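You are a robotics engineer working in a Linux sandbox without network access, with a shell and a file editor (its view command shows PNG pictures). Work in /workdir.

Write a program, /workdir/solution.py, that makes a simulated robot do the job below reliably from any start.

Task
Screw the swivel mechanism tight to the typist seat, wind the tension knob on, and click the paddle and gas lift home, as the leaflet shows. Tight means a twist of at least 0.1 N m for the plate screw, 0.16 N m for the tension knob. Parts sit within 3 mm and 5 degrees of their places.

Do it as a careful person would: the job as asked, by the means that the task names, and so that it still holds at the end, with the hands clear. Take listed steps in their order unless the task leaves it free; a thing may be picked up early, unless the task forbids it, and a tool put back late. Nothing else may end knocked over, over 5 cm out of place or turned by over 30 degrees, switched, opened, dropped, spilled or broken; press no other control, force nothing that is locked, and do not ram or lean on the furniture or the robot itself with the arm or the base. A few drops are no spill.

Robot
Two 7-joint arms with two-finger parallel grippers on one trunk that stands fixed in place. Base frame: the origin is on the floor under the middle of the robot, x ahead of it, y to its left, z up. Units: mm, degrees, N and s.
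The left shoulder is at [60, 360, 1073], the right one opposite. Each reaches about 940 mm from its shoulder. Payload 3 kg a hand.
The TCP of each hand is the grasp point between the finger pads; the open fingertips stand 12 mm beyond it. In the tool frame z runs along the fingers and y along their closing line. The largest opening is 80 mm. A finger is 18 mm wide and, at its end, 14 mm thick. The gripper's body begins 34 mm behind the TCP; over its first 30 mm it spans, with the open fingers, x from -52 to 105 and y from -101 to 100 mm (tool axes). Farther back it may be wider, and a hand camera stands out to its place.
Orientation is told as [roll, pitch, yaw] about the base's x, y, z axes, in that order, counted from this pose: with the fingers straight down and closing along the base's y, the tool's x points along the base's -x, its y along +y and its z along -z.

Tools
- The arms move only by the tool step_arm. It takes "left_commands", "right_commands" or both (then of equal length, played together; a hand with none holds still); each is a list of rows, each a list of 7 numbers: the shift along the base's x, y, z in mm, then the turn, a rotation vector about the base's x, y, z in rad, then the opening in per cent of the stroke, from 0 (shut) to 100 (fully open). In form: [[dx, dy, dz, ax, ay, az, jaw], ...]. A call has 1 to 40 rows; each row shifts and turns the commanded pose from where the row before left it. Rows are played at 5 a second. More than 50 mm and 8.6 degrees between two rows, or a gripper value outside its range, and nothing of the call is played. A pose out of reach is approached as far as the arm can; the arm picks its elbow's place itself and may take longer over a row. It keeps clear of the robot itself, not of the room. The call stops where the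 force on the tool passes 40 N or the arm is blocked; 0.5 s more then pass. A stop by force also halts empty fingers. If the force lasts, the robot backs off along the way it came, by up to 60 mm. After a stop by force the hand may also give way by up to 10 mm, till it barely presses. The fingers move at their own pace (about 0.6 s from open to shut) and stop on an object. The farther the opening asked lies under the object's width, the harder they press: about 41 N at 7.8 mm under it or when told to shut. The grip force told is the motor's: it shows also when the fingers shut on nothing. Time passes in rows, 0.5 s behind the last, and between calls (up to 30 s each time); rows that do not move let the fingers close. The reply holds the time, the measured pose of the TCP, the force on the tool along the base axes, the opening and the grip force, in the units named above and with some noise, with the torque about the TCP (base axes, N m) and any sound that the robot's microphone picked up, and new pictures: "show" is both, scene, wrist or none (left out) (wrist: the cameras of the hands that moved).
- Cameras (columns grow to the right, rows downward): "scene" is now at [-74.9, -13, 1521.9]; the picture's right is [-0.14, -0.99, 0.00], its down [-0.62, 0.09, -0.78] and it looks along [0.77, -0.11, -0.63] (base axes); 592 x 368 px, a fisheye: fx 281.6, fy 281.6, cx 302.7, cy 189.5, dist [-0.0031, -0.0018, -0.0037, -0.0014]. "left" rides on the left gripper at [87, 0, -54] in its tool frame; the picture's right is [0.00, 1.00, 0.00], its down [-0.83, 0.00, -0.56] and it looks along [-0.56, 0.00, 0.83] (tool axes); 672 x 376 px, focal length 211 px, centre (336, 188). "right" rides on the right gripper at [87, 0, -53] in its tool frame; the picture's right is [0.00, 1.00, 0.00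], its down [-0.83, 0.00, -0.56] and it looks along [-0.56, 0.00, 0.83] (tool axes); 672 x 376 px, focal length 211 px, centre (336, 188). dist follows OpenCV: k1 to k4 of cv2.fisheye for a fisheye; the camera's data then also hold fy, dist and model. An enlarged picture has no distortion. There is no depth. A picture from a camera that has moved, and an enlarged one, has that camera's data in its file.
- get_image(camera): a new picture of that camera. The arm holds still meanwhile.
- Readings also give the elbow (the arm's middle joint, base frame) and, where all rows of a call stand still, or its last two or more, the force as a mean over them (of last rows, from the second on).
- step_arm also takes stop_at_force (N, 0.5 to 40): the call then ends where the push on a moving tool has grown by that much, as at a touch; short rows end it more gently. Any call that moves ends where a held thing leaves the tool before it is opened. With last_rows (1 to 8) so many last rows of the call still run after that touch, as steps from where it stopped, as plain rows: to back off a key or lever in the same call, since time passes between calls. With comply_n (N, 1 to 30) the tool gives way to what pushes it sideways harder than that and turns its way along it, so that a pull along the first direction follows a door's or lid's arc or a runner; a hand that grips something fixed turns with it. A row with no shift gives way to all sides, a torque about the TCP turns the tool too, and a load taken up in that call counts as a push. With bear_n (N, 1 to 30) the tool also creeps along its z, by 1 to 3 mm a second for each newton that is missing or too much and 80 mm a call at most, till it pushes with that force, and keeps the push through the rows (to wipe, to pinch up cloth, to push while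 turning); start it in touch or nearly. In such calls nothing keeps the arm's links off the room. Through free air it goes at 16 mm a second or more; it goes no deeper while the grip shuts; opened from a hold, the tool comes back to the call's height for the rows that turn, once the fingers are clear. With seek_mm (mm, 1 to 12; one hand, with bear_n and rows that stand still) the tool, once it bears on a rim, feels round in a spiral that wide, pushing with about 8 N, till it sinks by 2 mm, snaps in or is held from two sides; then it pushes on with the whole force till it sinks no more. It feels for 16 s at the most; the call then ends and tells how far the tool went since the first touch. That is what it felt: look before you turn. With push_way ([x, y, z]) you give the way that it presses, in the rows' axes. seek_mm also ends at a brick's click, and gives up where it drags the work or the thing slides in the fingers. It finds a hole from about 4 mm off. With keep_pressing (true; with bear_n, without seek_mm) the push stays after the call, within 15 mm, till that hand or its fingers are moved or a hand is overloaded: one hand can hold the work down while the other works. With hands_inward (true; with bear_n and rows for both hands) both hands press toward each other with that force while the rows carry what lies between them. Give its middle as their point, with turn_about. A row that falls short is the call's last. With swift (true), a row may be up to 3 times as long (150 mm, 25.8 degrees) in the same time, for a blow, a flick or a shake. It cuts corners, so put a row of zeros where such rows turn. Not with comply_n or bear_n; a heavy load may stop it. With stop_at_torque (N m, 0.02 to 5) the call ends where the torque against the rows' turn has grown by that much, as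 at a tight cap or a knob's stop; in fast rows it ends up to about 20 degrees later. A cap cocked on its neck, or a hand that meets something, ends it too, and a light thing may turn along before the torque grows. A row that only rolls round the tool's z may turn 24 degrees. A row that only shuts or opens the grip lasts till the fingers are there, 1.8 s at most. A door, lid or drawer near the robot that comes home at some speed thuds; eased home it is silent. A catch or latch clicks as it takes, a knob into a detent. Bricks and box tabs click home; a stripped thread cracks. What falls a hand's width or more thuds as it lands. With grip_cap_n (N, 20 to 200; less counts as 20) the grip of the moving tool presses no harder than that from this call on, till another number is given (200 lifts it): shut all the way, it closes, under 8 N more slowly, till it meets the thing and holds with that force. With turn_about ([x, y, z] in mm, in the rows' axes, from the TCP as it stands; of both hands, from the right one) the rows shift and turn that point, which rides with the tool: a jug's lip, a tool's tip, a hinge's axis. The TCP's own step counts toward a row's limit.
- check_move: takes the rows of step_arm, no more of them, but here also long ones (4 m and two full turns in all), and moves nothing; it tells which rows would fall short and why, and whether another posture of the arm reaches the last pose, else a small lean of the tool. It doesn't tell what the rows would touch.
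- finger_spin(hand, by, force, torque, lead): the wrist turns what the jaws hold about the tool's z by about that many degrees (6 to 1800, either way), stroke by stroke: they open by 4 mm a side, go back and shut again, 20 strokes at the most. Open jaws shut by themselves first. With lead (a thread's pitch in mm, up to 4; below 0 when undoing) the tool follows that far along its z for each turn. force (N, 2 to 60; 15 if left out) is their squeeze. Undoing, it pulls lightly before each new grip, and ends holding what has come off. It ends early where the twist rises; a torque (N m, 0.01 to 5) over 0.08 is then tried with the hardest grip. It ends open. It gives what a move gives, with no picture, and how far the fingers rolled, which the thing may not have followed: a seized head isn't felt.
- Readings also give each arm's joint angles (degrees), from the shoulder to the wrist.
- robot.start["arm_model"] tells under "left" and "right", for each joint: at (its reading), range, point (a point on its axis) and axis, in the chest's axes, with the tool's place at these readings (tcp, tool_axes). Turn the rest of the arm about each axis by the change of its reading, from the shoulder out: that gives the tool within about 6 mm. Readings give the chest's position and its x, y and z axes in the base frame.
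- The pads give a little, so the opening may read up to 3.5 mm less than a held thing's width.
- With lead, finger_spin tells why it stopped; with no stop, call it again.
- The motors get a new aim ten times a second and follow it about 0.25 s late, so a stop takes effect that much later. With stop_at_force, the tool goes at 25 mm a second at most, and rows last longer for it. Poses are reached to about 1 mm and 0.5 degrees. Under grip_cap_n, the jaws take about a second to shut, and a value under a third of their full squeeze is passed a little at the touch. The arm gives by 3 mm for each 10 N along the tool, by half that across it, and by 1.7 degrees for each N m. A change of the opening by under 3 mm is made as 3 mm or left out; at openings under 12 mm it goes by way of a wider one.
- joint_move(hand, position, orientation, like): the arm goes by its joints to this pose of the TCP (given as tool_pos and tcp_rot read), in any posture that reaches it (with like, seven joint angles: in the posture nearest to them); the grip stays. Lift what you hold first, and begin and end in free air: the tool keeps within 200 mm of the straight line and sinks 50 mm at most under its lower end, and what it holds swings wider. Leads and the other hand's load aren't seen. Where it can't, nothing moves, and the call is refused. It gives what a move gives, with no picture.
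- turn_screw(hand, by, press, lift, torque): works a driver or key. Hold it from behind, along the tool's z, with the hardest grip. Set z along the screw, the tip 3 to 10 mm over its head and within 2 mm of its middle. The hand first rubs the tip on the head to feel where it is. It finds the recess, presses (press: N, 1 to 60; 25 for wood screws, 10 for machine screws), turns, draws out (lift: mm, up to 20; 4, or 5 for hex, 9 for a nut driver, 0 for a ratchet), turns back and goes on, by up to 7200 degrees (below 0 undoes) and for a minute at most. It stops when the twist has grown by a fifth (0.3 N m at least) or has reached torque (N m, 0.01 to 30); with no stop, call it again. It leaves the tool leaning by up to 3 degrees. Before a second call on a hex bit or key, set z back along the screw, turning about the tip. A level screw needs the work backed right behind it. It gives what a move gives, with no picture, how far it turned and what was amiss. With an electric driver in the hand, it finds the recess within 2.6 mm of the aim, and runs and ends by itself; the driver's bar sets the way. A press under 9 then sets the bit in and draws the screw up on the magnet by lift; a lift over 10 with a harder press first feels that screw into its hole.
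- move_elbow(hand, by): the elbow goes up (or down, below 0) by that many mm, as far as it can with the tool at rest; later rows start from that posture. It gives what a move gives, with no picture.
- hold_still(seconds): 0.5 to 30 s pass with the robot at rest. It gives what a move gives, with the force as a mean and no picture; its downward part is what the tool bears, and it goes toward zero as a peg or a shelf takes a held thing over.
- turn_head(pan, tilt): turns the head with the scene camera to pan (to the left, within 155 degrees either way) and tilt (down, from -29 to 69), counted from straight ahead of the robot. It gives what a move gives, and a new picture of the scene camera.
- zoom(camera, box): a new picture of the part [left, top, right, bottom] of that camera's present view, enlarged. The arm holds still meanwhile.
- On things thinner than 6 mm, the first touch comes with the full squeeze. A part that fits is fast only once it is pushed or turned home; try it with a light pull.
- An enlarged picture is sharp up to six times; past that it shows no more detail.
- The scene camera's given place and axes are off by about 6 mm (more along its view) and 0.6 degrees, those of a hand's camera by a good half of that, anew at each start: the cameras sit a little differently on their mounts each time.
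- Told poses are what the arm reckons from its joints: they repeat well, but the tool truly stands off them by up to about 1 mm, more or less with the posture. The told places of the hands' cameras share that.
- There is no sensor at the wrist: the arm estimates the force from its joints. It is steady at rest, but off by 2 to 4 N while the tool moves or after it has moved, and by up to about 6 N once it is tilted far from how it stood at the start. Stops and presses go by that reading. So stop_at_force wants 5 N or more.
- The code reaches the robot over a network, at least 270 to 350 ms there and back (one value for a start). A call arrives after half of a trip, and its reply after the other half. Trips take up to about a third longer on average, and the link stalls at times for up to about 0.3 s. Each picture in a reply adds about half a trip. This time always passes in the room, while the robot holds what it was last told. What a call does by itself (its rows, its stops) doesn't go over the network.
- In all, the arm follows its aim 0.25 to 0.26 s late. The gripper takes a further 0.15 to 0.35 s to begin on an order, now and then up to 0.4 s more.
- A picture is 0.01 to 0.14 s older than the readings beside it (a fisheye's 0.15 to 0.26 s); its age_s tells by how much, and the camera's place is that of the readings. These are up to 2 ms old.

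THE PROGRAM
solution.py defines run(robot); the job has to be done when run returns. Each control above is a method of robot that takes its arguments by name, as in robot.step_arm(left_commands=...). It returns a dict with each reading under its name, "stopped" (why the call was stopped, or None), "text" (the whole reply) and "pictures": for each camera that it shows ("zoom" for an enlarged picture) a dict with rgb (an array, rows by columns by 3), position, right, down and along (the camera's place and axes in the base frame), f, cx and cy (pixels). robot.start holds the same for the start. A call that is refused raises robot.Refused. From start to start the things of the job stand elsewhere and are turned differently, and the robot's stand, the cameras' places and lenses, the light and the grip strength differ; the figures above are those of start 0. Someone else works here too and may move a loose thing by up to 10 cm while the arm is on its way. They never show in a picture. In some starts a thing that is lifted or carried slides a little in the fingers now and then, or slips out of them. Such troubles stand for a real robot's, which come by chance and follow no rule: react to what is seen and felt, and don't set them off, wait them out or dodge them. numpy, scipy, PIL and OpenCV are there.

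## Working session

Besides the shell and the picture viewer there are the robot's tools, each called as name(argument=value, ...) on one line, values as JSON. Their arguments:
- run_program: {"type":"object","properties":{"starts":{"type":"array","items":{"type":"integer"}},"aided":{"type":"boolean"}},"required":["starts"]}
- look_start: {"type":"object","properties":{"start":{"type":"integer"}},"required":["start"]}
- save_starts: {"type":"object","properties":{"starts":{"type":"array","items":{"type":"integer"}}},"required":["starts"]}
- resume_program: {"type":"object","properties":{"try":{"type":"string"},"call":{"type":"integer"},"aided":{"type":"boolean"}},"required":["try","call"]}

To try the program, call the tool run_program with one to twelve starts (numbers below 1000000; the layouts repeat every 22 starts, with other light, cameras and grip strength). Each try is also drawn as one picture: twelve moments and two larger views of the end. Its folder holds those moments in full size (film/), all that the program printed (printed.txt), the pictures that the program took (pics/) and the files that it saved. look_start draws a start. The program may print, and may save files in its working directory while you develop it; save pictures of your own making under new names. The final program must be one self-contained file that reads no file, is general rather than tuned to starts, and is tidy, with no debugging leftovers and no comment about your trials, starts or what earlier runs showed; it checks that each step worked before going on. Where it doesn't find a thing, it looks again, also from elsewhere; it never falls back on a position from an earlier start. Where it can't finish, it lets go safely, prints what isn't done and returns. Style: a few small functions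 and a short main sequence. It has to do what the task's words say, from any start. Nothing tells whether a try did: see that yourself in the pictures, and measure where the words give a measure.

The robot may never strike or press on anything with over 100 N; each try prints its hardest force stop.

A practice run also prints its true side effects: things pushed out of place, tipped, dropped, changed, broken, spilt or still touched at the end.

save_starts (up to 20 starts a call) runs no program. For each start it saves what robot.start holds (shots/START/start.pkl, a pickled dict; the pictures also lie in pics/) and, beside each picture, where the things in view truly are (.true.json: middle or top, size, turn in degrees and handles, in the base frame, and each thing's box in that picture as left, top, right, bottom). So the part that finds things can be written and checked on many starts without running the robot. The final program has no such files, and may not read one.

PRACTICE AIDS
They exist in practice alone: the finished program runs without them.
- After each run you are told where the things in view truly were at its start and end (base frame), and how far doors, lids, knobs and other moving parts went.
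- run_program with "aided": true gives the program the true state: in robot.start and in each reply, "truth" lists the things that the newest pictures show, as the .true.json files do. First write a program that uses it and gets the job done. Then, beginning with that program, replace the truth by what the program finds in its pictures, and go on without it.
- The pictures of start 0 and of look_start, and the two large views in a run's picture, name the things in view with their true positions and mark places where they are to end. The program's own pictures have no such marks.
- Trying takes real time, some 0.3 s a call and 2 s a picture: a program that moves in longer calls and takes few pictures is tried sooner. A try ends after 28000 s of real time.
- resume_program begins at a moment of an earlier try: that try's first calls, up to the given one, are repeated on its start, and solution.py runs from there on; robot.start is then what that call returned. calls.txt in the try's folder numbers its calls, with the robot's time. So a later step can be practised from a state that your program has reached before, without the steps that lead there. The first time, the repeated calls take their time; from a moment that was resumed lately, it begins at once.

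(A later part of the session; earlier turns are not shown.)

```bash
cd /workdir; for k in 0 2 5 6 9 10 11; do echo "== $k"; sed -n '/CHECKPOINT set_screws/,/CHECKPOINT drive/p' runs/044_start$k/printed.txt | grep -E "bit|head|feel drive|driven|TROUBLE|^driver|click" | sed -e 's/array//g; s/ shape//; s/  */ /g' | cut -c1-62 | head -34 | paste -sd'|' | sed 's/| bit/\n bit/g; s/|driver/\ndriver/g' | cut -c1-210 | grep -v "^ bit[^|]*$"; done
```

```text
== 0
driver [ 854.7 -360.3 740.5] [([855.0, -362.0, 899.0], -90.0, 
 bit 380 [3.8 0.2 0. ] [0.6, 0.49]| head 382 (([-0.7, 0.8, -0.1]), ([ 2.2, -8.2]))| feel drive # 387 True [0.6 0.1 5.4] [ 1.8 1. -1.8]| #394 step_arm > heard: click| driven # 396
 bit 398 [ 0.6 -0.2 0. ] [0.62, 0.55]| head 400 (([ 0.3, 0. , -0.2]), ([ 6.2, -3.6]))| feel drive # 405 True [0.4 0.3 8.1] [ 1.2 1.7 -1.4]| #410 step_arm > heard: click| driven # 412
 bit 414 [-0.4 0.8 0. ] [0.61, 0.56]| head 416 (([-2.9, -2.9, -0.4]), ([ 7.3, -1.2]))| feel drive # 420 True [0.2 0.5 6. ] [ 2. 0.7 -1.2]| #425 step_arm > heard: click| driven # 427
 bit 429 [1.4 0.4 0. ] [0.63, 0.51]| head 431 (([-2. , -3.7, -0.2]), ([0.4, 7.8]))| feel drive # 435 True [ 0.4 -0.2 8.6] [ 1.7 1.5 -2.9]| #439 step_arm > heard: click| driven # 441
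== 2
driver [ 804.8 -262.4 739.8] [([805.0, -263.0, 899.0], -90.0, 
 bit 432 [ 3.6 -0.2 0. ] [0.57, 0.41]| head 434 (([-0.9, 0.3, -0.2]), ([ 5. , -1.5]))| feel drive # 438 True [-0.5 -0.4 8.6] [ 0.5 -1.7 1. ]|TROUBLE # 446 drive < drive_screws
driver [ 809.5 -263.3 739.8] [([808.0, -264.0, 899.0], -90.0, 
 bit 469 [-2.6 0.6 0. ] [0.58, 0.44]| head 471 (([-2.4, 0.4, -0.3]), ([ 6.9, -2.9]))| feel drive # 476 True [-0.1 -0.2 4.2] [-0.8 0.3 -2.1]| #479 step_arm > heard: click| driven # 480
 bit 482 [2. 0.2 0. ] [0.47, 0.39]| head 484 (([ 1.3, -2.5, 0.1]), ([-7.6, 8.5]))| feel drive # 489 True [-0.6 0.1 8.4] [ 0.2 -0.7 0.5]|TROUBLE # 497 drive < drive_screws
driver [ 804.3 -264.9 739.8] [([805.0, -264.0, 899.0], -90.0, 
 bit 532 [4.6 2.6 0. ] [0.51, 0.43]| head 534 (([0.5, 1.7, 0.1]), ([-6.8, 8.5]))| feel drive # 537 True [0.2 0.5 6.2] [ 1.7 -0.3 1.2]|TROUBLE # 545 drive < drive_screws
driver [ 809.4 -258.6 739.8] [([808.0, -260.0, 899.0], -89.0, 
 bit 567 [-2.2 -4.4 0. ] [0.53, 0.43]| head 569 (([-1.4, -0. , -0.1]), ([-6.3, 13.2]))| feel drive # 571 True [ 0.3 -0.6 3.8] [-1.7 -2. 0. ]|TROUBLE # 579 drive < drive_screws
driver [ 804.6 -262.7 739.8] [([805.0, -263.0, 899.0], -90.0, 
 bit 601 [ 3.6 -1.2 0. ] [0.54, 0.41]| head 603 (([-0.6, 0.8, -0.1]), ([-5.2, 10.5]))| feel drive # 605 True [-0.3 0.6 4. ] [-1.6 -0.6 -1.6]
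== 5
driver [ 805.5 -262. 740. ] [([805.0, -263.0, 899.0], -90.0, 0
 bit 393 [ 3. -0.6 0. ] [0.59, 0.44]| head 395 (([ 0.9, -0.3, 0.4]), ([0.6, 0.5]))| feel drive # 398 True [-0.3 0.5 7. ] [-1.1 0. -3.8]| #401 step_arm > heard: click| driven # 403
 bit 405 [0.6 0.4 0. ] [0.58, 0.43]| head 407 (([-1. , -1.4, 0.7]), ([ 1.8, -0.5]))| feel drive # 413 True [0.4 0.5 7. ] [ 1.8 1.1 -1.8]| #417 step_arm > heard: click| driven # 419
 bit 421 [-0.6 0.6 0. ] [0.53, 0.5]| head 423 (([-5.1, -6.6, -0.1]), ([-10.9, 0.8]))| feel drive # 428 True [-0.4 0. 7.7] [ 0.4 -0.2 -4.5]| #432 step_arm > heard: click, click| driven # 434
 bit 436 [0.2 0.2 0. ] [0.56, 0.53]| head 438 (([ 3.1, 3.5, -0. ]), ([-2.2, -1.5]))| feel drive # 441 True [-0.3 0.4 7.8] [ 1.1 0.6 -3.8]| #444 step_arm > heard: click| driven # 445
== 6
driver [ 803.8 -161.8 740.6] [([805.0, -162.0, 899.0], -90.0, 
 bit 354 [5. 0.4 0. ] [0.58, 0.38]| head 356 (([-0.3, -0.8, -0.3]), ([ 2.6, -0.2]))| feel drive # 360 True [0.5 0.4 5.8] [-3.7 -1.2 -2. ]| #364 step_arm > heard: click| driven # 366
 bit 368 [-0. 0.4 0. ] [0.58, 0.57]| head 370 (([-6.4, -4.6, -0.2]), ([1. , 3.1]))| feel drive # 372 True [ 0.4 -0.1 5.9] [-1.4 0.1 -3.6]|TROUBLE # 381 drive < drive_screws
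 bit 451 [0.8 0.4 0. ] [0.62, 0.48]| #454 step_arm > heard: click, thud|Not done: drive the screws tight; wind the tension knob on; cl
== 9
driver [ 804.8 -162.4 740.5] [([805.0, -162.0, 899.0], -90.0, 
 bit 370 [2.2 0.2 0. ] [0.54, 0.44]| head 372 (([-1.3, -0.2, -0.2]), ([1.8, 7.4]))| feel drive # 375 True [-0.3 -0.9 10. ] [ 1.4 -1.7 -1.4]| #379 step_arm > heard: click| driven # 381
 bit 383 [0.6 0.2 0. ] [0.5, 0.4]| head 385 (([ 1.6, -1.5, -0.2]), ([0.3, 7.5]))| feel drive # 390 True [-0.1 0.5 7.9] [ 1.1 -1. -2.5]| #394 step_arm > heard: click| driven # 396
 bit 398 [1. 0.2 0. ] [0.54, 0.47]| head 400 (([-1.8, -1.4, -0.2]), ([-2.9, 1.5]))| feel drive # 404 True [0.8 0.5 8. ] [ 1.3 0.1 -1. ]| #410 step_arm > heard: click| driven # 412
 bit 414 [ 0.6 -0.4 0. ] [0.61, 0.41]| head 416 (([ 1.7, -0.4, 0.6]), ([1.3, 0.6]))| feel drive # 422 True [-0.1 0.4 7.1] [ 2.7 -2.1 -3. ]| #426 step_arm > heard: click|TROUBLE # 428 follow < move < drive < dri
== 10
driver [ 804.1 -162.7 740.1] [([805.0, -163.0, 899.0], -90.0, 
 bit 337 [ 2.2 -1. 0. ] [0.57, 0.42]| head 339 (([-2.4, 0.8, -0.1]), ([ 9.1, -1.5]))| feel drive # 342 True [-0.7 -0.2 8.4] [-0.8 -2. -1.2]| #347 step_arm > heard: click| driven # 349
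 bit 351 [3. 1.4 0. ] [0.56, 0.47]| head 353 (([ 0.8, -1.5, -0.1]), ([-0.1, 7.3]))| feel drive # 356 True [0.2 0.9 6.3] [ 1.1 -1.6 -0.1]|TROUBLE # 365 drive < drive_screws
driver [ 804.3 -161.1 740.1] [([805.0, -162.0, 899.0], -90.0, 
 bit 402 [ 3.6 -2.6 0. ] [0.56, 0.49]| head 404 (([ 0. , -0.8, 0.8]), ([-28.5, -1.9]))| feel drive # 408 False [0.1 0.4 2.8] [-0.5 -2.5 2.6]|TROUBLE # 417 drive < drive_screws
driver [ 810.4 -160.4 740.1] [([809.0, -161.0, 899.0], -90.0, 
 bit 440 [-2.8 -1. 0. ] [0.51, 0.47]| head 442 (([-0.7, -0.9, 0.1]), ([-10.5, -8.5]))| feel drive # 444 True [0. 0.1 3.6] [-0.2 -2.3 -1.3]|TROUBLE # 453 drive < drive_screws
driver [ 802.9 -161.3 740.1] [([804.0, -162.0, 899.0], -90.0, 
 bit 475 [ 4.4 -1.4 0. ] [0.56, 0.44]| head 477 (([-1.2, -1.6, -0.1]), ([-11.2, 2.4]))| feel drive # 481 True [0.4 0. 2.5] [ 0.5 -1.6 -0.5]|TROUBLE # 490 drive < drive_screws
driver [ 805.4 -164. 740.1] [([806.0, -164.0, 899.0], -90.0, 0
 bit 513 [0.4 1.6 0. ] [0.61, 0.5]| head 515 (([-0.8, -1.3, 0.1]), ([-9.7, -4.5]))| feel drive # 519 True [ 0.6 -0.5 4.8] [ 0.1 -2.6 0.4]
== 11
driver [ 804. -263. 740.1] [([805.0, -262.0, 899.0], -90.0, 0)
 bit 420 [3.4 1. 0. ] [0.63, 0.47]| head 422 (([ 1. , -1.4, 0.1]), ([-6.7, 10.3]))| feel drive # 424 True [ 0.2 -0.2 8.4] [-1.1 1.9 -1.3]|TROUBLE # 432 drive < drive_screws
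driver [ 809.1 -265. 740.1] [([808.0, -264.0, 899.0], -90.0, 1
 bit 455 [-1.6 1.8 0. ] [0.57, 0.48]| head 457 (([-1. , -1.4, -0.1]), ([-5.6, 2.9]))| feel drive # 460 True [0.1 1.1 4.5] [-0.7 1.3 -1.3]|TROUBLE # 469 drive < drive_screws
driver [ 809.6 -262.7 740.1] [([808.0, -262.0, 899.0], -91.0, 
 bit 491 [-1. -1. 0.] [0.56, 0.43]| head 493 (([-0.8, -2.3, 0.1]), ([-11.9, 12.1]))| feel drive # 497 True [0.7 1. 3.7] [ 0. 2.5 -2.1]|TROUBLE # 505 drive < drive_screws
driver [ 809.1 -258.8 740.1] [([808.0, -260.0, 899.0], -90.0, 
 bit 526 [-3.2 -3. 0. ] [0.56, 0.47]| head 528 (([-1.5, -2.7, -0.1]), ([-6. , 4.3]))| feel drive # 533 True [-0.1 -0.5 3.6] [-0.7 2. -2.2]|TROUBLE # 542 drive < drive_screws
driver [ 804.4 -258.7 740.1] [([805.0, -260.0, 899.0], -91.0, 
 bit 563 [ 2.4 -4.2 0. ] [0.57, 0.41]| head 565 (([-0.5, -1.9, 0.1]), ([-9.6, 7. ]))| feel drive # 570 True [-0.7 0.2 2.8] [ 0.5 1.3 -1.7]|TROUBLE # 578 drive < drive_screws
driver [ 809.9 -264.7 740.1] [([809.0, -264.0, 899.0], -90.0, 
 bit 600 [-2. 1.8 0. ] [0.54, 0.49]| head 602 (([-2.3, -2.1, -0.1]), ([-0.3, 1. ]))| feel drive # 608 True [0.2 0. 3.5] [ 0.6 1.7 -1.9]
```

```bash
cd /workdir; ls; wc -l src/*.py dev/*.py; ls runs | tail -20; nproc; free -g
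```

```text
__pycache__
dev
my
pics
runs
shots
solution.py
src
start0
   105 src/a_head.py
    43 src/b_parts.py
   205 src/c_view.py
   167 src/d_arm.py
   159 src/e_scene.py
   228 src/f_find.py
   193 src/g_handle.py
   134 src/h_steps.py
   230 src/i_assemble.py
   110 src/j_finish.py
    57 src/k_main.py
    38 dev/cal1.py
    17 dev/e1.py
    38 dev/e10.py
    23 dev/e11.py
    13 dev/e12.py
    14 dev/e13.py
    12 dev/e14.py
    18 dev/e15.py
    11 dev/e16.py
    21 dev/e17.py
    16 dev/e18.py
    42 dev/e19.py
    25 dev/e2.py
    27 dev/e3.py
    14 dev/e4.py
    18 dev/e5.py
    27 dev/e6.py
    19 dev/e7.py
    28 dev/e8.py
    35 dev/e9.py
     8 dev/ed.py
    85 dev/explib.py
    55 dev/fake.py
     1 dev/full.py
    10 dev/grid.py
   117 dev/hooks.py
    10 dev/layouts.py
     9 dev/lint.py
    20 dev/m1.py
    27 dev/m2.py
    18 dev/m3.py
    23 dev/off.py
     4 dev/see.py
    10 dev/sheet.py
    18 dev/t1.py
    17 dev/t2.py
    34 dev/t3.py
    26 dev/t4.py
    14 dev/t5.py
    14 dev/t6.py
     8 dev/t7.py
    51 dev/vis.py
     3 dev/x1.py
    13 dev/x2.py
     8 dev/x3.py
    18 dev/x4.py
     5 dev/x5.py
     6 dev/x6.py
  2719 total
038_start5
039_start5
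040_start5
041_start5
042_start0
042_start1
042_start2
042_start3
043_start3
044_start0
044_start1
044_start10
044_start11
044_start2
044_start4
044_start5
044_start6
044_start7
044_start8
044_start9
2
               total        used        free      shared  buff/cache   available
Mem:               3           0           3           0           0           3
Swap:              0           0           0
```

```bash
cd /workdir; cat src/a_head.py src/b_parts.py src/c_view.py
```

```text
"""Assemble the typist seat as the leaflet shows: mechanism, four screws, knob, paddle, gas lift.

Lengths are in mm, angles in degrees and forces in N. A pose is a 4 x 4 matrix in the base frame.
"""
from collections import namedtuple
from itertools import chain, islice, product

import cv2
import numpy as np
from scipy.optimize import least_squares
from scipy.spatial.transform import Rotation


class Trouble(Exception):
    """A step did not come out as it should."""


# ---------------------------------------------------------------- geometry

UP = np.array([0, 0, 1.0])


def shift(x=0.0, y=0.0, z=0.0):
    pose = np.eye(4)
    pose[:3, 3] = x, y, z
    return pose


def turn(axes, *angles):
    pose = np.eye(4)
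    pose[:3, :3] = Rotation.from_euler(axes, angles if len(angles) > 1 else angles[0], degrees=True).as_matrix()
    return pose


def level(x, y, z, yaw=0.0):
    return shift(x, y, z) @ turn('z', yaw)


def nudge(x):
    """The pose of a shift x[:3] and a rotation vector x[3:]."""
    pose = shift(*x[:3])
    pose[:3, :3] = Rotation.from_rotvec(x[3:], degrees=True).as_matrix()
    return pose


def apply(pose, points):
    return np.asarray(points, float) @ pose[:3, :3].T + pose[:3, 3]


def at(pose):
    return pose[:3, 3].copy()


def inverse(pose):
    return np.linalg.inv(pose)


def length(vector):
    return np.linalg.norm(vector, axis=-1)


def apart(first, second, points):
    """How far the points move at the most from one pose to the other."""
    return length(apply(first, points) - apply(second, points)).max()


def bearing(vector):
    return np.degrees(np.arctan2(vector[1], vector[0]))


def yaw_of(pose):
    return bearing(pose[:3, 0])


def wrap(angle):
    return (angle + 180) % 360 - 180


def spun(pose, yaw):
    """The pose, turned about the upright through its origin."""
    return level(*at(pose), yaw) @ shift(*-at(pose)) @ pose


def hand_at(point, yaw, lean=0.0, roll=0.0):
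    """The tool over a point, its camera toward yaw; it leans to the camera's side and rolls to a finger's."""
    return level(*point, yaw) @ turn('YX', lean, roll + 180)


def ring(radius, z, x=0.0, y=0.0, count=32):
    angle = np.linspace(0, 2 * np.pi, count, endpoint=False)
    return np.c_[x + radius * np.cos(angle), y + radius * np.sin(angle), np.full(count, z)]


def lathe(*profile, x=0.0, y=0.0):
    return np.vstack([ring(radius, z, x, y) for radius, z in profile])


def prism(half_outline, bottom, top):
    """A convex piece whose outline is mirrored about the y axis."""
    return np.array([(side * x, y, z) for x, y in half_outline for side in (1, -1) for z in (bottom, top)], float)


def box(xs, ys, zs):
    return np.array([(x, y, z) for x in xs for y in ys for z in zs], float)



# ---------------------------------------------------------------- the parts, each in its own frame

# pieces: convex point sets that make up its outline; rests: the ways it lies on a level;
# grain: its finest detail; sure: the share of its outline that a picture has to show
Part = namedtuple('Part', 'name pieces rests grain sure')

# The hands keep MARGIN from all things; the tops of the bench and the seat are drawn that much too low.
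BENCH_HEIGHT, SEAT_HEIGHT, PLATE, MARGIN = 740.0, 55.0, 3.0, 2.0
SEAT = box((-175, 175), (-162, 162), (-SEAT_HEIGHT, -MARGIN))
HOLES = np.array([[-56, -58, 0], [56, -58, 0], [70, 58, 0], [-70, 58, 0]], float)
STUD, SOCKET, TAB = np.array([0, -42, 59.0]), np.array([0, 27, 60.0]), np.array([124.8, -1.9, 43.0])
SCREW_TIP, DRIVER_TIP, LIFT_TIP = np.array([0, 0, -14.7]), np.array([0, 0, -220.0]), np.array([0, 0, -116.0])

MECHANISM = Part('mechanism', [prism([(84, 74), (84, 44), (46, 26)], 0, PLATE), prism([(46, 26), (46, -29)], 0, PLATE),
                               prism([(46, -29), (70, -45), (70, -74)], 0, PLATE), prism([(24, 58), (24, -62)], 3, 28),
                               lathe((18.5, 28), (18.5, 60), y=27), box((25, 130), (-5.5, 1.5), (16, 18))],
                 [shift()], 2.0, 0.5)
SCREW = Part('screw', [lathe((5.25, -2), (5.25, 2), (3.9, 3.1)), lathe((2.1, -14.7), (2.9, -13.7), (2.9, -2))],
             [shift(z=5.2) @ turn('y', 78)], 0.4, 0.62)
KNOB = Part('knob', [lathe((19.7, 0), (20.7, 3), (20.7, 23), (19, 27))], [shift()], 1.2, 0.68)
PADDLE = Part('paddle', [prism([(8.7, -10), (8.7, 10)], 0, 20), prism([(8.1, 10), (10.9, 28)], 0, 9),
                         prism([(10.9, 28), (18.7, 44), (21.1, 56), (18.3, 67), (8, 72)], 0, 9)],
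              [shift()], 1.2, 0.68)
LIFT = Part('gas lift', [lathe((12, -116), (13.3, -113), (14, -85), (14, -40)), lathe((25, -40), (25, 40), (23, 73))],
            [shift(z=25) @ turn('y', 90), shift(z=116), shift(z=79) @ turn('y', 180)], 2.0, 0.5)
DRIVER = Part('driver', [box((-21, 21), (-21, 21), (-134, 0)), box((-38, 28), (-6, 6), (-126, -110)),
                         lathe((0.7, -220), (3, -215), (3, -134))], [shift(z=226)], 1.2, 0.5)
BIT = Part('bit', [lathe((0.7, 0), (3, 5), (3, 16))], [], 0.2, 0.4)
KNOB_TRAVEL = 11.5
TAB_END = Part('tab', [box((-3.9, 3.9), (-1, 1), (0,))], [], 0.12, 0.5)
HEAD_TOP, HEAD_RING, HEAD_OVER_PLATE = np.array([0, 0, 3.1]), 4.4, 6.0

# What is fixed to the bench, counted from the point of the bench under the electric driver.
BENCH = box((-289, 235), (-194, 790), (-40, 0))
FIXTURES = {'bench': box((-289, 600), (-600, 1200), (-40, -MARGIN)), 'rack': box((-34, 34), (-138, 52), (0, 72)),
            'hand driver': box((-18, 18), (-103, -67), (72, 196)),
            'strip': box((-244, -94), (13, 43), (0, 16)), 'block': box((-216, -162), (-109, -35), (0, 34)),
            'leaflet': box((235, 400), (-100, 700), (0, 290)), 'other work': box((-289, 400), (790, 1200), (0, 80))}
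SAFE_ON_BENCH = 85.0
LIFT_STAND, RACK_HOLE = np.array([-189, -72, 34.0]), np.array([0, 0, 72.0])
UPRIGHTS = [lathe((12, 28), (12, 58), y=STUD[1]), box((120, 130), (-4, 0), (16, 43))]

# ---------------------------------------------------------------- pictures

class View:
    """A picture without distortion, with the place of its camera."""

    def __init__(self, picture, mount=np.eye(4)):
        self.rgb = picture['rgb'].astype(np.float32)
        self.f, self.centre = picture['f'], np.array([picture['cx'], picture['cy']])
        self.told = shift(*picture['position'])
        self.told[:3, :3] = Rotation.from_matrix(np.c_[picture['right'], picture['down'], picture['along']]).as_matrix()
        self.pose = self.told @ mount

    def project(self, points):
        seen = (np.asarray(points, float) - at(self.pose)) @ self.pose[:3, :3]
        return self.centre + self.f * seen[..., :2] / np.maximum(seen[..., 2:], 1)

    def cast(self, points, z):
        """Where the lines of sight through the points meet the level z."""
        rays = np.asarray(points, float) - at(self.pose)
        return at(self.pose) + rays * (z - self.pose[2, 3]) / rays[..., 2:]

    def read(self, pixels, image):
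        pixels = (pixels - 0.5).astype(np.float32)
        return cv2.remap(image, pixels[..., 0], pixels[..., 1], cv2.INTER_LINEAR, borderValue=(np.nan,) * 3)

    def plan(self, image, centre, half, step):
        """The image as seen from straight above on the level of centre, and the place of each of its pixels."""
        xs, ys = (np.arange(-h, h + step / 2, step) for h in np.broadcast_to(half, 2))
        grid = centre + np.stack(np.meshgrid(xs, ys, [0], indexing='ij'), -1)[:, :, 0]
        pixel = length(centre - at(self.pose)) / self.f
        return self.read(self.project(grid), blur(image, 0.4 * step / pixel)), grid

    def light(self):
        return np.log(self.rgb.mean(2) + 8)

    def warmth(self):
        """High on brass and wood, middling on the bench, low on black and grey; shadows change it little."""
        logs = np.log(blur(self.rgb, 0.7) + 8)
        return (logs[..., 0] + logs[..., 1]) / 2 - logs[..., 2]

    def shade(self):
        """High on black and grey things, also where they gleam; low on the bench, also in shadow."""
        return -self.light() - 3 * self.warmth()

    def colours(self):
        """Brightness and two hues, scaled so that their edges count alike."""
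        logs = np.log(self.rgb + 12)
        return logs @ np.array([[1 / 3, 1.5, 2], [1 / 3, 1.5, -2], [1 / 3, -3, 0]], np.float32)

    def red(self):
        hue = self.colours()[..., 2]
        return (hue - np.median(hue) > 1.5).astype(np.uint8)

    def gleam(self):
        return (self.rgb.mean(2) / 255) ** 2

    def gold(self):
        return self.rgb[..., 0] * 1.5 - self.rgb[..., 2]


def blur(image, sigma):
    return cv2.GaussianBlur(image, (0, 0), max(sigma, 0.1))


def contrast(image, inside, outside):
    """At each pixel, the mean under one mask less the mean under another."""
    kernel = (inside / inside.sum() - outside / outside.sum()).astype(np.float32)
    return cv2.filter2D(np.nan_to_num(image, nan=np.nanmedian(image)), -1, kernel)


def round_spots(image, step, inside, outside):
    """The contrast between two bands of radii."""
    size = int(outside[1] / step) + 1
    radius = np.hypot(*np.mgrid[-size:size + 1, -size:size + 1]) * step
    return contrast(image, *((radius >= low) & (radius <= high) for low, high in (inside, outside)))


def match_pattern(spots, grid, pattern, yaws):
    """The level pose at which the weakest spot under the pattern is strongest, and that strength."""
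    step, best = grid[1, 0, 0] - grid[0, 0, 0], (None, -np.inf)
    for yaw in yaws:
        moves = [np.array([[1, 0, -y], [0, 1, -x]]) for x, y, _ in apply(turn('z', yaw), pattern) / step]
        weakest = np.min([cv2.warpAffine(spots, move, spots.shape[::-1]) for move in moves], 0)
        if weakest.max() > best[1]:
            best = level(*grid.reshape(-1, 3)[weakest.argmax()], yaw), weakest.max()
    return best


def fit_circle(view, image, centre, radius, window):
    """The centre of a level disc that is brighter in the image than its surround, or None."""
    centre, spokes, wanted = np.array(centre, float), ring(1, 0, count=48), radius
    for reach in (window, window / 2, window / 3):
        radii = radius + np.arange(-reach, reach, 0.05)
        profiles = view.read(view.project(centre + spokes[:, None] * radii[:, None]), image)
        if np.isnan(profiles).any():
            return None
        fall = -np.gradient(cv2.GaussianBlur(profiles, (0, 0), 5, sigmaY=0.01), axis=1)
        edge, terms = radii[fall.argmax(1)], np.c_[spokes[:, :2], np.ones(len(spokes))]
        fit = least_squares(lambda x: terms @ x - edge, [0, 0, radius], loss='cauchy', f_scale=reach / 6)
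        centre[:2], radius = centre[:2] + fit.x[:2], fit.x[2]
    return centre if np.median(abs(fit.fun)) < 0.3 and abs(radius - wanted) < 0.9 else None


def fit_level(pattern, points):
    """The level pose that lays the pattern on the points."""
    cross = (points - points.mean(0)).T @ (pattern - pattern.mean(0))
    spin = turn('z', bearing([cross[0, 0] + cross[1, 1], cross[1, 0] - cross[0, 1]]))
    return shift(*points.mean(0) - apply(spin, pattern.mean(0))) @ spin


def hull(points):
    return cv2.convexHull(points.astype(np.float32), returnPoints=False)[:, 0]


def silhouette(view, pieces, pose, middle, step, size):
    """The part's mask in a plan around middle."""
    mask = np.zeros((2 * size + 1,) * 2, np.float32)
    for piece in pieces:
        flat = (view.cast(apply(pose, piece), middle[2]) - middle)[:, 1::-1] / step + size
        cv2.fillConvexPoly(mask, np.round(flat[hull(flat)] * 16).astype(np.int32), 1, shift=4)
    return mask


def edge_field(image, sigma):
    """Edge directions as complex numbers of twice their angle, whichever side is the brighter."""
    down, across = np.gradient(blur(image, sigma).reshape(*image.shape[:2], -1), axis=(0, 1))
    return np.nan_to_num(((down + 1j * across) ** 2).sum(2))


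def match_shape(view, part, poses, reach):
    """Scores and poses, the best first, that fit the edges in the view; the poses given slide on their level."""
    points, step = np.vstack(part.pieces), part.grain
    placed = apply(poses[0], points)
    middle = np.array([*at(poses[0])[:2], placed[hull(view.project(placed)), 2].mean()])
    size = int(max(length(view.cast(apply(pose, points), middle[2]) - middle).max() for pose in poses) / step) + 5
    image, grid = view.plan(view.colours(), middle, reach + min(size, 200) * step, step)
    field = edge_field(image, 1.2)
    if size > 200 or not field.any():
        return []
    field /= abs(field) + 4 * np.median(abs(field[field != 0])) + 1e-4
    scores = []
    for pose in poses:
        kernel = edge_field(silhouette(view, part.pieces, pose, middle, step, size), 1.2)
        scores.append(sum(cv2.filter2D(take(field), -1, take(kernel), borderType=cv2.BORDER_CONSTANT)
                          for take in (np.real, np.imag)) / abs(kernel).sum())
    best, which = np.max(scores, 0), np.argmax(scores, 0)
    peaks = (best == cv2.dilate(best, np.ones((15, 15)))) & (abs(grid - middle).max(2) <= reach) & (best > 0.2)
    return sorted(((score, shift(*spot - middle) @ poses[k]) for score, spot, k in
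                   zip(best[peaks], grid[peaks], which[peaks])), key=lambda match: -match[0])


def shape_in(view, part, pose, reach):
    """Where the part is seen, near a pose and on its level; or None."""
    found = match_shape(view, part, [pose], reach)
    return at(found[0][1]) if found and found[0][0] > part.sure else None


def circle(radius, sure=0.5):
    return Part('circle', [ring(radius, 0)], [], 0.07 * radius ** 0.5, sure)


def outline(view, pieces, pose, spacing):
    """Points of the part that lie on its outline in the view, and the outward normals there."""
    flats = [view.project(apply(pose, piece)) for piece in pieces]
    hulls = [flat[hull(flat)].astype(np.float32) for flat in flats]
    points, normals = [], []
    for piece, flat, own in zip(pieces, flats, hulls):
        order = hull(flat)
        order = np.r_[order, order[0]]
        run = np.r_[0, np.cumsum(length(np.diff(flat[order], axis=0)))]
        for s in np.arange(spacing / 2, run[-1], spacing):
            k = np.searchsorted(run, s) - 1
            share, (a, b) = (s - run[k]) / (run[k + 1] - run[k]), order[k:k + 2]
            edge = flat[b] - flat[a]
            normal = np.array([edge[1], -edge[0]]) / length(edge)
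            probe = tuple(map(float, flat[a] + share * edge + 1.5 * normal))
            if all(cv2.pointPolygonTest(other, probe, False) < 0 for other in hulls):
                points.append(piece[a] + share * (piece[b] - piece[a]))
                normals.append(normal)
    return np.array(points), np.array(normals)


def edges_near(view, pieces, pose, window, bright):
    """Outline points of the part, their normals, how far along these the view has an edge, and its weight."""
    scale = view.f / length(at(pose) - at(view.pose))
    points, normals = outline(view, pieces, pose, 4)
    pixels, steps = view.project(apply(pose, points)), np.linspace(-window, window, 41) * scale
    image = blur(view.gleam() if bright else view.colours(), window * scale / 8)
    slope = np.nan_to_num(np.gradient(view.read(pixels[:, None] + normals[:, None] * steps[:, None], image), axis=1))
    fall = -slope if bright else length(slope)
    weights = np.sqrt(np.clip(fall.max(1) / max(np.percentile(fall.max(1), 60), 1e-9), 0, 1)) / scale
    return points, normals, (pixels * normals).sum(1) + steps[fall.argmax(1)], weights


def fit_outline(view, pieces, place, stiffness, windows, bright=False):
    """The pose place(x) that fits the edges in the view best; the stiffness holds each part of x near zero."""
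    x = np.zeros(len(stiffness))
    for window in windows:
        points, normals, found, weights = edges_near(view, pieces, place(x), window, bright)

        def misses(x):
            return np.r_[((view.project(apply(place(x), points)) * normals).sum(1) - found) * weights, x * stiffness]
        x = least_squares(misses, x, loss='cauchy', f_scale=window / 5).x
    return place(x)
```

```bash
cd /workdir; cat src/d_arm.py src/e_scene.py
```

```text
# ---------------------------------------------------------------- the arms

CAMERA = np.array([[0, -0.829, -0.559, 87], [1, 0, 0, 0], [0, -0.559, 0.829, -54], [0, 0, 0, 1]])
STROKE, FINGERTIP, LONGEST_STRETCH = 80.0, 12.5, 708.0
HAND = np.vstack([box((-18, 0, 18), np.linspace(-94, 94, 15), (-34,)), box((-20, 20), (-102, 102), (-45, -75, -105)),
                  box((-20, 20), (-60, -30, 30, 60), (-65, -100)), box((-52, -36), (-17, 0, 17), (-45, -63, -82)),
                  [(x, y, z) for x, z in ((95, -48), (73, -61), (107, -68), (84, -81), (55, -80)) for y in (-13, 0, 13)],
                  box((35, 62), (-80,), (-106, -145)), box((80,), (-50,), (-106, -145)),
                  *(ring(radius, z, count=12) for radius, z in ((45, -112), (46, -140), (55, -170), (62, -210), (62, -260)))])


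def fingers(opening):
    inner = opening / 2
    return np.vstack([box((-9, 0, 9), (-inner - thickness, -inner, inner, inner + thickness), (z,))
                      for z, thickness in ((FINGERTIP, 14), (3, 14), (-6, 16), (-20, 26))])


class Arm:
    """One arm with its gripper and its camera."""

    def __init__(self, robot, side, readings, sounds):
        self.robot, self.side, self.readings, self.sounds = robot, side, readings, sounds
        self.sign = 1 if side == 'left' else -1
        self.shoulder = np.add(readings['chest position'], readings['arm_model'][side]['point'][0])
        self.mount, self.bench = np.eye(4), BENCH_HEIGHT
        self.opening, self.aim = min(self.width, STROKE), self.pose
        self.home, self.load, self.held = hand_at((350, 450 * self.sign, 1150), 180), None, None

    @property
    def pose(self):
        return shift(*self.readings[self.side + '_tool_pos']) @ turn('xyz', *self.readings[self.side + '_tcp_rot']) \
            @ turn('y', 180)

    @property
    def width(self):
        return self.readings[self.side + '_gripper_width']

    @property
    def force(self):
        return np.array(self.readings[self.side + '_contact_force'])

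    def call(self, control, **arguments):
        reply = getattr(self.robot, control)(**arguments)
        self.readings.update(reply)
        self.sounds += [line for line in reply['text'].splitlines() if line.startswith('heard')]
        return reply

    def use(self, control, **arguments):
        """A control that moves this hand by itself."""
        reply = self.call(control, hand=self.side, **arguments)
        self.aim = self.pose
        return reply

    def outward(self, point):
        return bearing(point - self.shoulder)

    def wrist(self, pose):
        """Where the wrist lies when it is turned toward the shoulder."""
        flange = apply(pose, [0, 0, -207])
        aside = np.cross(pose[:3, 2], np.cross(self.shoulder - flange, pose[:3, 2]))
        return flange + 88 * aside / length(aside)

    def overreach(self, pose):
        return length(self.wrist(pose) - self.shoulder) - LONGEST_STRETCH

    def split(self, pose):
        """The tool's lean as a rotation vector, and its yaw from the middle of the last joint's range."""
        axis = np.cross([0, 0, -1], pose[:3, 2])
        lean = axis / max(length(axis), 1e-9) * np.degrees(np.arctan2(length(axis), -pose[2, 2]))
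        return lean, wrap(yaw_of(nudge(np.r_[0, 0, 0, -lean]) @ pose) - self.outward(at(pose)) - 135 * self.sign)

    def reaches(self, pose):
        """A hand that is nearly level has to point away from the shoulder, or the forearm would lie low."""
        level_inward = pose[2, 2] > -0.6 and abs(wrap(bearing(pose[:3, 2]) - self.outward(at(pose)))) > 70
        return self.overreach(pose) <= 0 and abs(self.split(pose)[1]) <= 150 and not level_inward

    def path(self, start, end, step=40.0, rows=1):
        """Poses along a straight move, one for each row; the hand turns the way that its last joint allows."""
        (lean0, yaw0), (lean1, yaw1) = self.split(start), self.split(end)
        yaw0, yaw1 = (yaw + self.outward(at(pose)) + 135 * self.sign for yaw, pose in ((yaw0, start), (yaw1, end)))
        if abs(wrap(yaw1 - yaw0)) < 15:
            yaw1 = yaw0 + wrap(yaw1 - yaw0)
        angle = abs(yaw1 - yaw0) + length(lean1 - lean0)
        count = int(np.ceil(max(length(at(end) - at(start)) / step, angle / min(8, step), rows)))
        return [nudge(np.r_[at(start) + s * (at(end) - at(start)), lean0 + s * (lean1 - lean0)])
                @ hand_at((0, 0, 0), yaw0 + s * (yaw1 - yaw0)) for s in np.arange(1, count + 1) / count]

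    def drawn_in(self, pose):
        """The pose, moved toward the shoulder as far as the arm's length demands."""
        inward = (self.shoulder - self.wrist(pose)) * [1, 1, 0]
        return shift(*inward / length(inward) * 1.1 * max(self.overreach(pose), 0)) @ pose

    def commands(self, poses):
        poses = [self.aim] + list(poses)
        return {self.side + '_commands': [
            [*map(float, at(b) - at(a)), *map(float, Rotation.from_matrix(b[:3, :3] @ a[:3, :3].T).as_rotvec()),
             float(self.opening / STROKE * 100)] for a, b in zip(poses, poses[1:])]}

    def can_follow(self, poses):
        """Whether the joints allow all of these poses, one after the other."""
        some = poses[::-1][::len(poses) // 40 + 1][::-1]
        return 'every row is in reach' in self.robot.check_move(**self.commands(some))['text']

    def arrived(self, goal, reply):
        """Keep track of the commanded pose; after a stop or a push it is the measured one."""
        near = not reply['stopped'] and length(at(self.pose) - at(goal)) < 1.2
        self.aim = shift(*0.25 * (at(self.pose) - at(goal))) @ goal if near else self.pose

    def play(self, poses, **options):
        for first in range(0, len(poses), 40):
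            part = poses[first:first + 40]
            reply = self.call('step_arm', **self.commands(part), **options)
            self.arrived(part[-1], reply)
            if reply['stopped']:
                break
        return reply

    def follow(self, poses):
        stopped = self.play(poses)['stopped']
        if not stopped and length(at(self.pose) - at(poses[-1])) > 3:
            stopped = self.play(self.path(self.aim, poses[-1], 8))['stopped']
        if stopped or length(at(self.pose) - at(poses[-1])) > 8:
            raise Trouble(f'the {self.side} hand did not get where it should: {stopped or "out of reach"}')

    def move(self, *goals, step=40.0):
        self.follow([pose for a, b in zip((self.aim,) + goals, goals) for pose in self.path(a, b, step)])

    def settle(self, goal, tip=(0, 0, 0)):
        """Come down on a pose until the readings show that a point in the tool's frame is over its place."""
        for _ in range(8):
            aim = shift(*(goal - self.pose)[:3, :3] @ tip) @ goal
            self.move(shift(z=2) @ aim, aim, step=3)
            if length((apply(self.pose, tip) - apply(goal, tip))[:2]) <= 0.35:
                break

    def feel(self, goal, force=6, step=1.0):
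        """Move slowly; tells whether something was touched on the way."""
        stopped = self.play(self.path(self.aim, goal, step), stop_at_force=force)['stopped']
        if stopped and 'force' not in stopped:
            raise Trouble(f'the {self.side} hand was stopped: {stopped}')
        return bool(stopped)

    def bear(self, force, rows=8, **options):
        """Push straight down with a force, for so many rows."""
        reply = self.play([self.aim] * rows, bear_n=force, push_way=[0, 0, -1], **options)
        self.aim = self.pose
        return reply

    def ease(self):
        """Take a push off again."""
        self.bear(2)

    def grip(self, opening):
        self.opening = opening
        self.play([self.aim] * 4)
        return self.width

    def shoot(self, point, half):
        """An enlarged picture that shows so many mm to each side of a point."""
        seen = apply(inverse(self.pose @ CAMERA @ self.mount), point)
        size = np.array([336.0, 188.0])
        reach = size * np.clip(211 * half / max(seen[2], 1) / size[1], 1 / 6, 1)
        middle = np.clip(size + 211 * seen[:2] / max(seen[2], 1), reach, 2 * size - reach)
        reply = self.robot.zoom(camera=self.side, box=[*map(float, middle - reach), *map(float, middle + reach)])
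        return View(reply['pictures']['zoom'], self.mount)


# ---------------------------------------------------------------- the workplace, and moving about in it

def solid(pose, points, rounding=0.0):
    """The box around some points, with its upright edges rounded."""
    half = np.ptp(points, axis=0) / 2
    return inverse(pose @ shift(*points.min(0) + half)), half, min(rounding, *half[:2])


def gap(solids, points):
    """How far each point is from the nearest solid."""
    inward, half, rounding = (np.array(each)[:, None] for each in zip(*solids))
    beyond = abs(np.atleast_2d(points) @ inward[:, 0, :3, :3].transpose(0, 2, 1) + inward[..., :3, 3]) - half
    flat = beyond[..., :2] + rounding[..., None]
    return np.maximum(length(np.maximum(flat, 0)) + np.minimum(flat.max(-1), 0) - rounding, beyond[..., 2]).min(0)


class Thing:
    """A part, where it was last seen or put, whether it is in its place, and whether it is fast there."""

    def __init__(self, part):
        self.part, self.pose, self.fitted, self.fast = part, None, False, False

    def solids(self):
        pieces = self.part.pieces + (UPRIGHTS if self.part is MECHANISM else [])
        return [solid(self.pose, piece, 99 * (len(piece) > 30)) for piece in pieces]


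class Scene:
    """The two arms and all that is known of the things around them."""

    def __init__(self, robot):
        readings = dict(robot.start)
        self.robot, self.seat, self.station, self.hold, self.sounds = robot, None, None, None, []
        self.arms = self.left, self.right = [Arm(robot, side, readings, self.sounds) for side in ('left', 'right')]
        self.mechanism, self.knob, self.paddle, self.lift, self.driver = map(
            Thing, (MECHANISM, KNOB, PADDLE, LIFT, DRIVER))
        self.screws = [Thing(SCREW) for _ in HOLES]
        self.retrying, self.chance = False, np.random.default_rng(0)

    def whim(self):
        """A small cost by chance, so that a step that is begun anew tries other grips and other views."""
        return self.chance.uniform(0, 7) * self.retrying

    def heard(self, *words):
        return any(word in sound for word in words for sound in self.sounds)

    def things(self):
        loads = [arm.load for arm in self.arms]
        return [thing for thing in (self.mechanism, self.knob, self.paddle, self.lift, self.driver, *self.screws)
                if thing.pose is not None and thing not in loads]

    def loose(self):
        """The larger parts that still lie on the bench."""
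        return [thing for thing in self.things()
                if thing.part in (MECHANISM, KNOB, PADDLE, LIFT) and self.inside(at(thing.pose))[0] < 0]

    def solids(self, *but):
        solids = [solid(self.station, points) for name, points in FIXTURES.items() if name not in but]
        solids += [] if 'seat' in but else [solid(self.seat, SEAT, 60)]
        return solids + [each for thing in self.things() if thing not in but for each in thing.solids()]

    def nearer(self, point):
        return self.left if point[1] > 0 else self.right

    def other(self, arm):
        return self.right if arm is self.left else self.left

    def inside(self, point):
        """How far a point is inside the outline of the seat, and inside that of the bench."""
        return [-gap([solid(pose, np.r_[outline + [0, 0, 2000], outline - [0, 0, 2000]], rounding)], [*point[:2], 0])[0]
                for pose, outline, rounding in ((self.seat, SEAT, 60), (self.station, BENCH, 0))]

    def move_seat(self, pose):
        """Note a new pose of the seat; what lies on it has gone along."""
        for thing in self.things():
            if self.inside(at(thing.pose))[0] > 0:
                thing.pose = pose @ inverse(self.seat) @ thing.pose
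        self.seat = pose

    def squared_seat(self):
        """The seat's pose, turned by quarters so that its x points away from the robot, and its half sizes."""
        quarters = round(yaw_of(self.seat) / 90)
        return self.seat @ turn('z', -90 * quarters), np.roll(SEAT.max(0)[:2], quarters)

    def floor(self, arm, point):
        """The point of the bench, or of the seat's top, under a point."""
        return np.array([*point[:2], arm.bench + SEAT_HEIGHT * (self.inside(point)[0] > 0)])


def room(solids, arm, pose, opening=None):
    """The least gap between the solids and the hand with its load, if it stood at the pose."""
    points = [HAND, fingers(arm.opening if opening is None else opening)]
    points += [apply(arm.held, piece) for piece in arm.load.part.pieces] if arm.load else []
    return min(gap(solids, apply(pose, np.vstack(points))).min(), gap(solids, arm.wrist(pose))[0] - 70)


def backed(pose, distance=45):
    return pose @ shift(z=-distance)


def free(solids, arm, pose, opening=None):
    """Whether the hand can come down behind the pose and go into it along its fingers."""
    poses = chain((backed(pose, distance) for distance in (0, 15, 30, 45)),
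                  (arm.drawn_in(shift(z=rise) @ backed(pose)) for rise in (25, 60, 120)))
    return arm.reaches(pose) and all(room(solids, arm, each, opening) > MARGIN for each in poses)


def way(scene, arm, start, goal):
    """Poses that go up, across and down to the goal, no higher than the things in between demand."""
    solids = scene.solids()
    for height in max(start[2, 3], goal[2, 3]) + np.arange(0, 420, 15):
        first, last = (shift(z=height - pose[2, 3]) @ pose for pose in (start, goal))
        across = [arm.drawn_in(pose) for pose in [first] + arm.path(first, last, 25)]
        if all(room(solids, arm, pose) > 15 for pose in across):
            return arm.path(start, across[0]) + across[1:] + arm.path(across[-1], goal)
    raise Trouble(f'no free way for the {arm.side} hand')


def cross(scene, arm, goal):
    arm.follow(way(scene, arm, arm.aim, goal))


def park(scene, arm):
    if length(at(arm.aim) - at(arm.home)) > 20:
        cross(scene, arm, arm.home)


def travel(scene, arm, goal):
    """Take the other hand out of the way, and go to the goal."""
    park(scene, scene.other(arm))
    cross(scene, arm, goal)


def can_visit(scene, arm, *poses):
    """Whether the arm's joints allow it to come behind each pose in turn, and to go into it."""
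    park(scene, scene.other(arm))
    route = [arm.aim]
    for pose in poses:
        route += way(scene, arm, route[-1], backed(pose)) + [pose, backed(pose)]
    return arm.can_follow(route[1:])


def look(scene, arm, point, half, slant=0.0, side=0.0):
    """A picture of so many mm around a point, from above or at a slant from one side."""
    solids, options, wanted = scene.solids(), [], apply(turn('yz', slant, side), [0, 0, 1])
    for yaw, lean, off, farther in product(range(0, 360, 30), range(-45, 46, 15), (-16, -8, 0), (0, 60, 150)):
        camera = hand_at((0, 0, 0), yaw, lean) @ CAMERA
        back = -(camera @ turn('x', -off))[:3, 2]
        pose = hand_at(point + (130 + 1.3 * half + farther) * back - at(camera), yaw, lean)
        turning = abs(wrap(yaw - yaw_of(arm.aim)))
        cost = 60 * length(back - wanted) + 0.03 * turning + 0.1 * abs(lean) + 0.2 * farther
        options.append((cost + scene.whim(), pose))
    for _, pose in sorted(options, key=lambda option: option[0]):
        if arm.reaches(pose) and all(room(solids, arm, shift(z=rise) @ pose) > 15 for rise in (0, 40, 80, 130)):
            travel(scene, arm, pose)
            return arm.shoot(point, half)
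    raise Trouble(f'the {arm.side} hand finds no place to look from')
```

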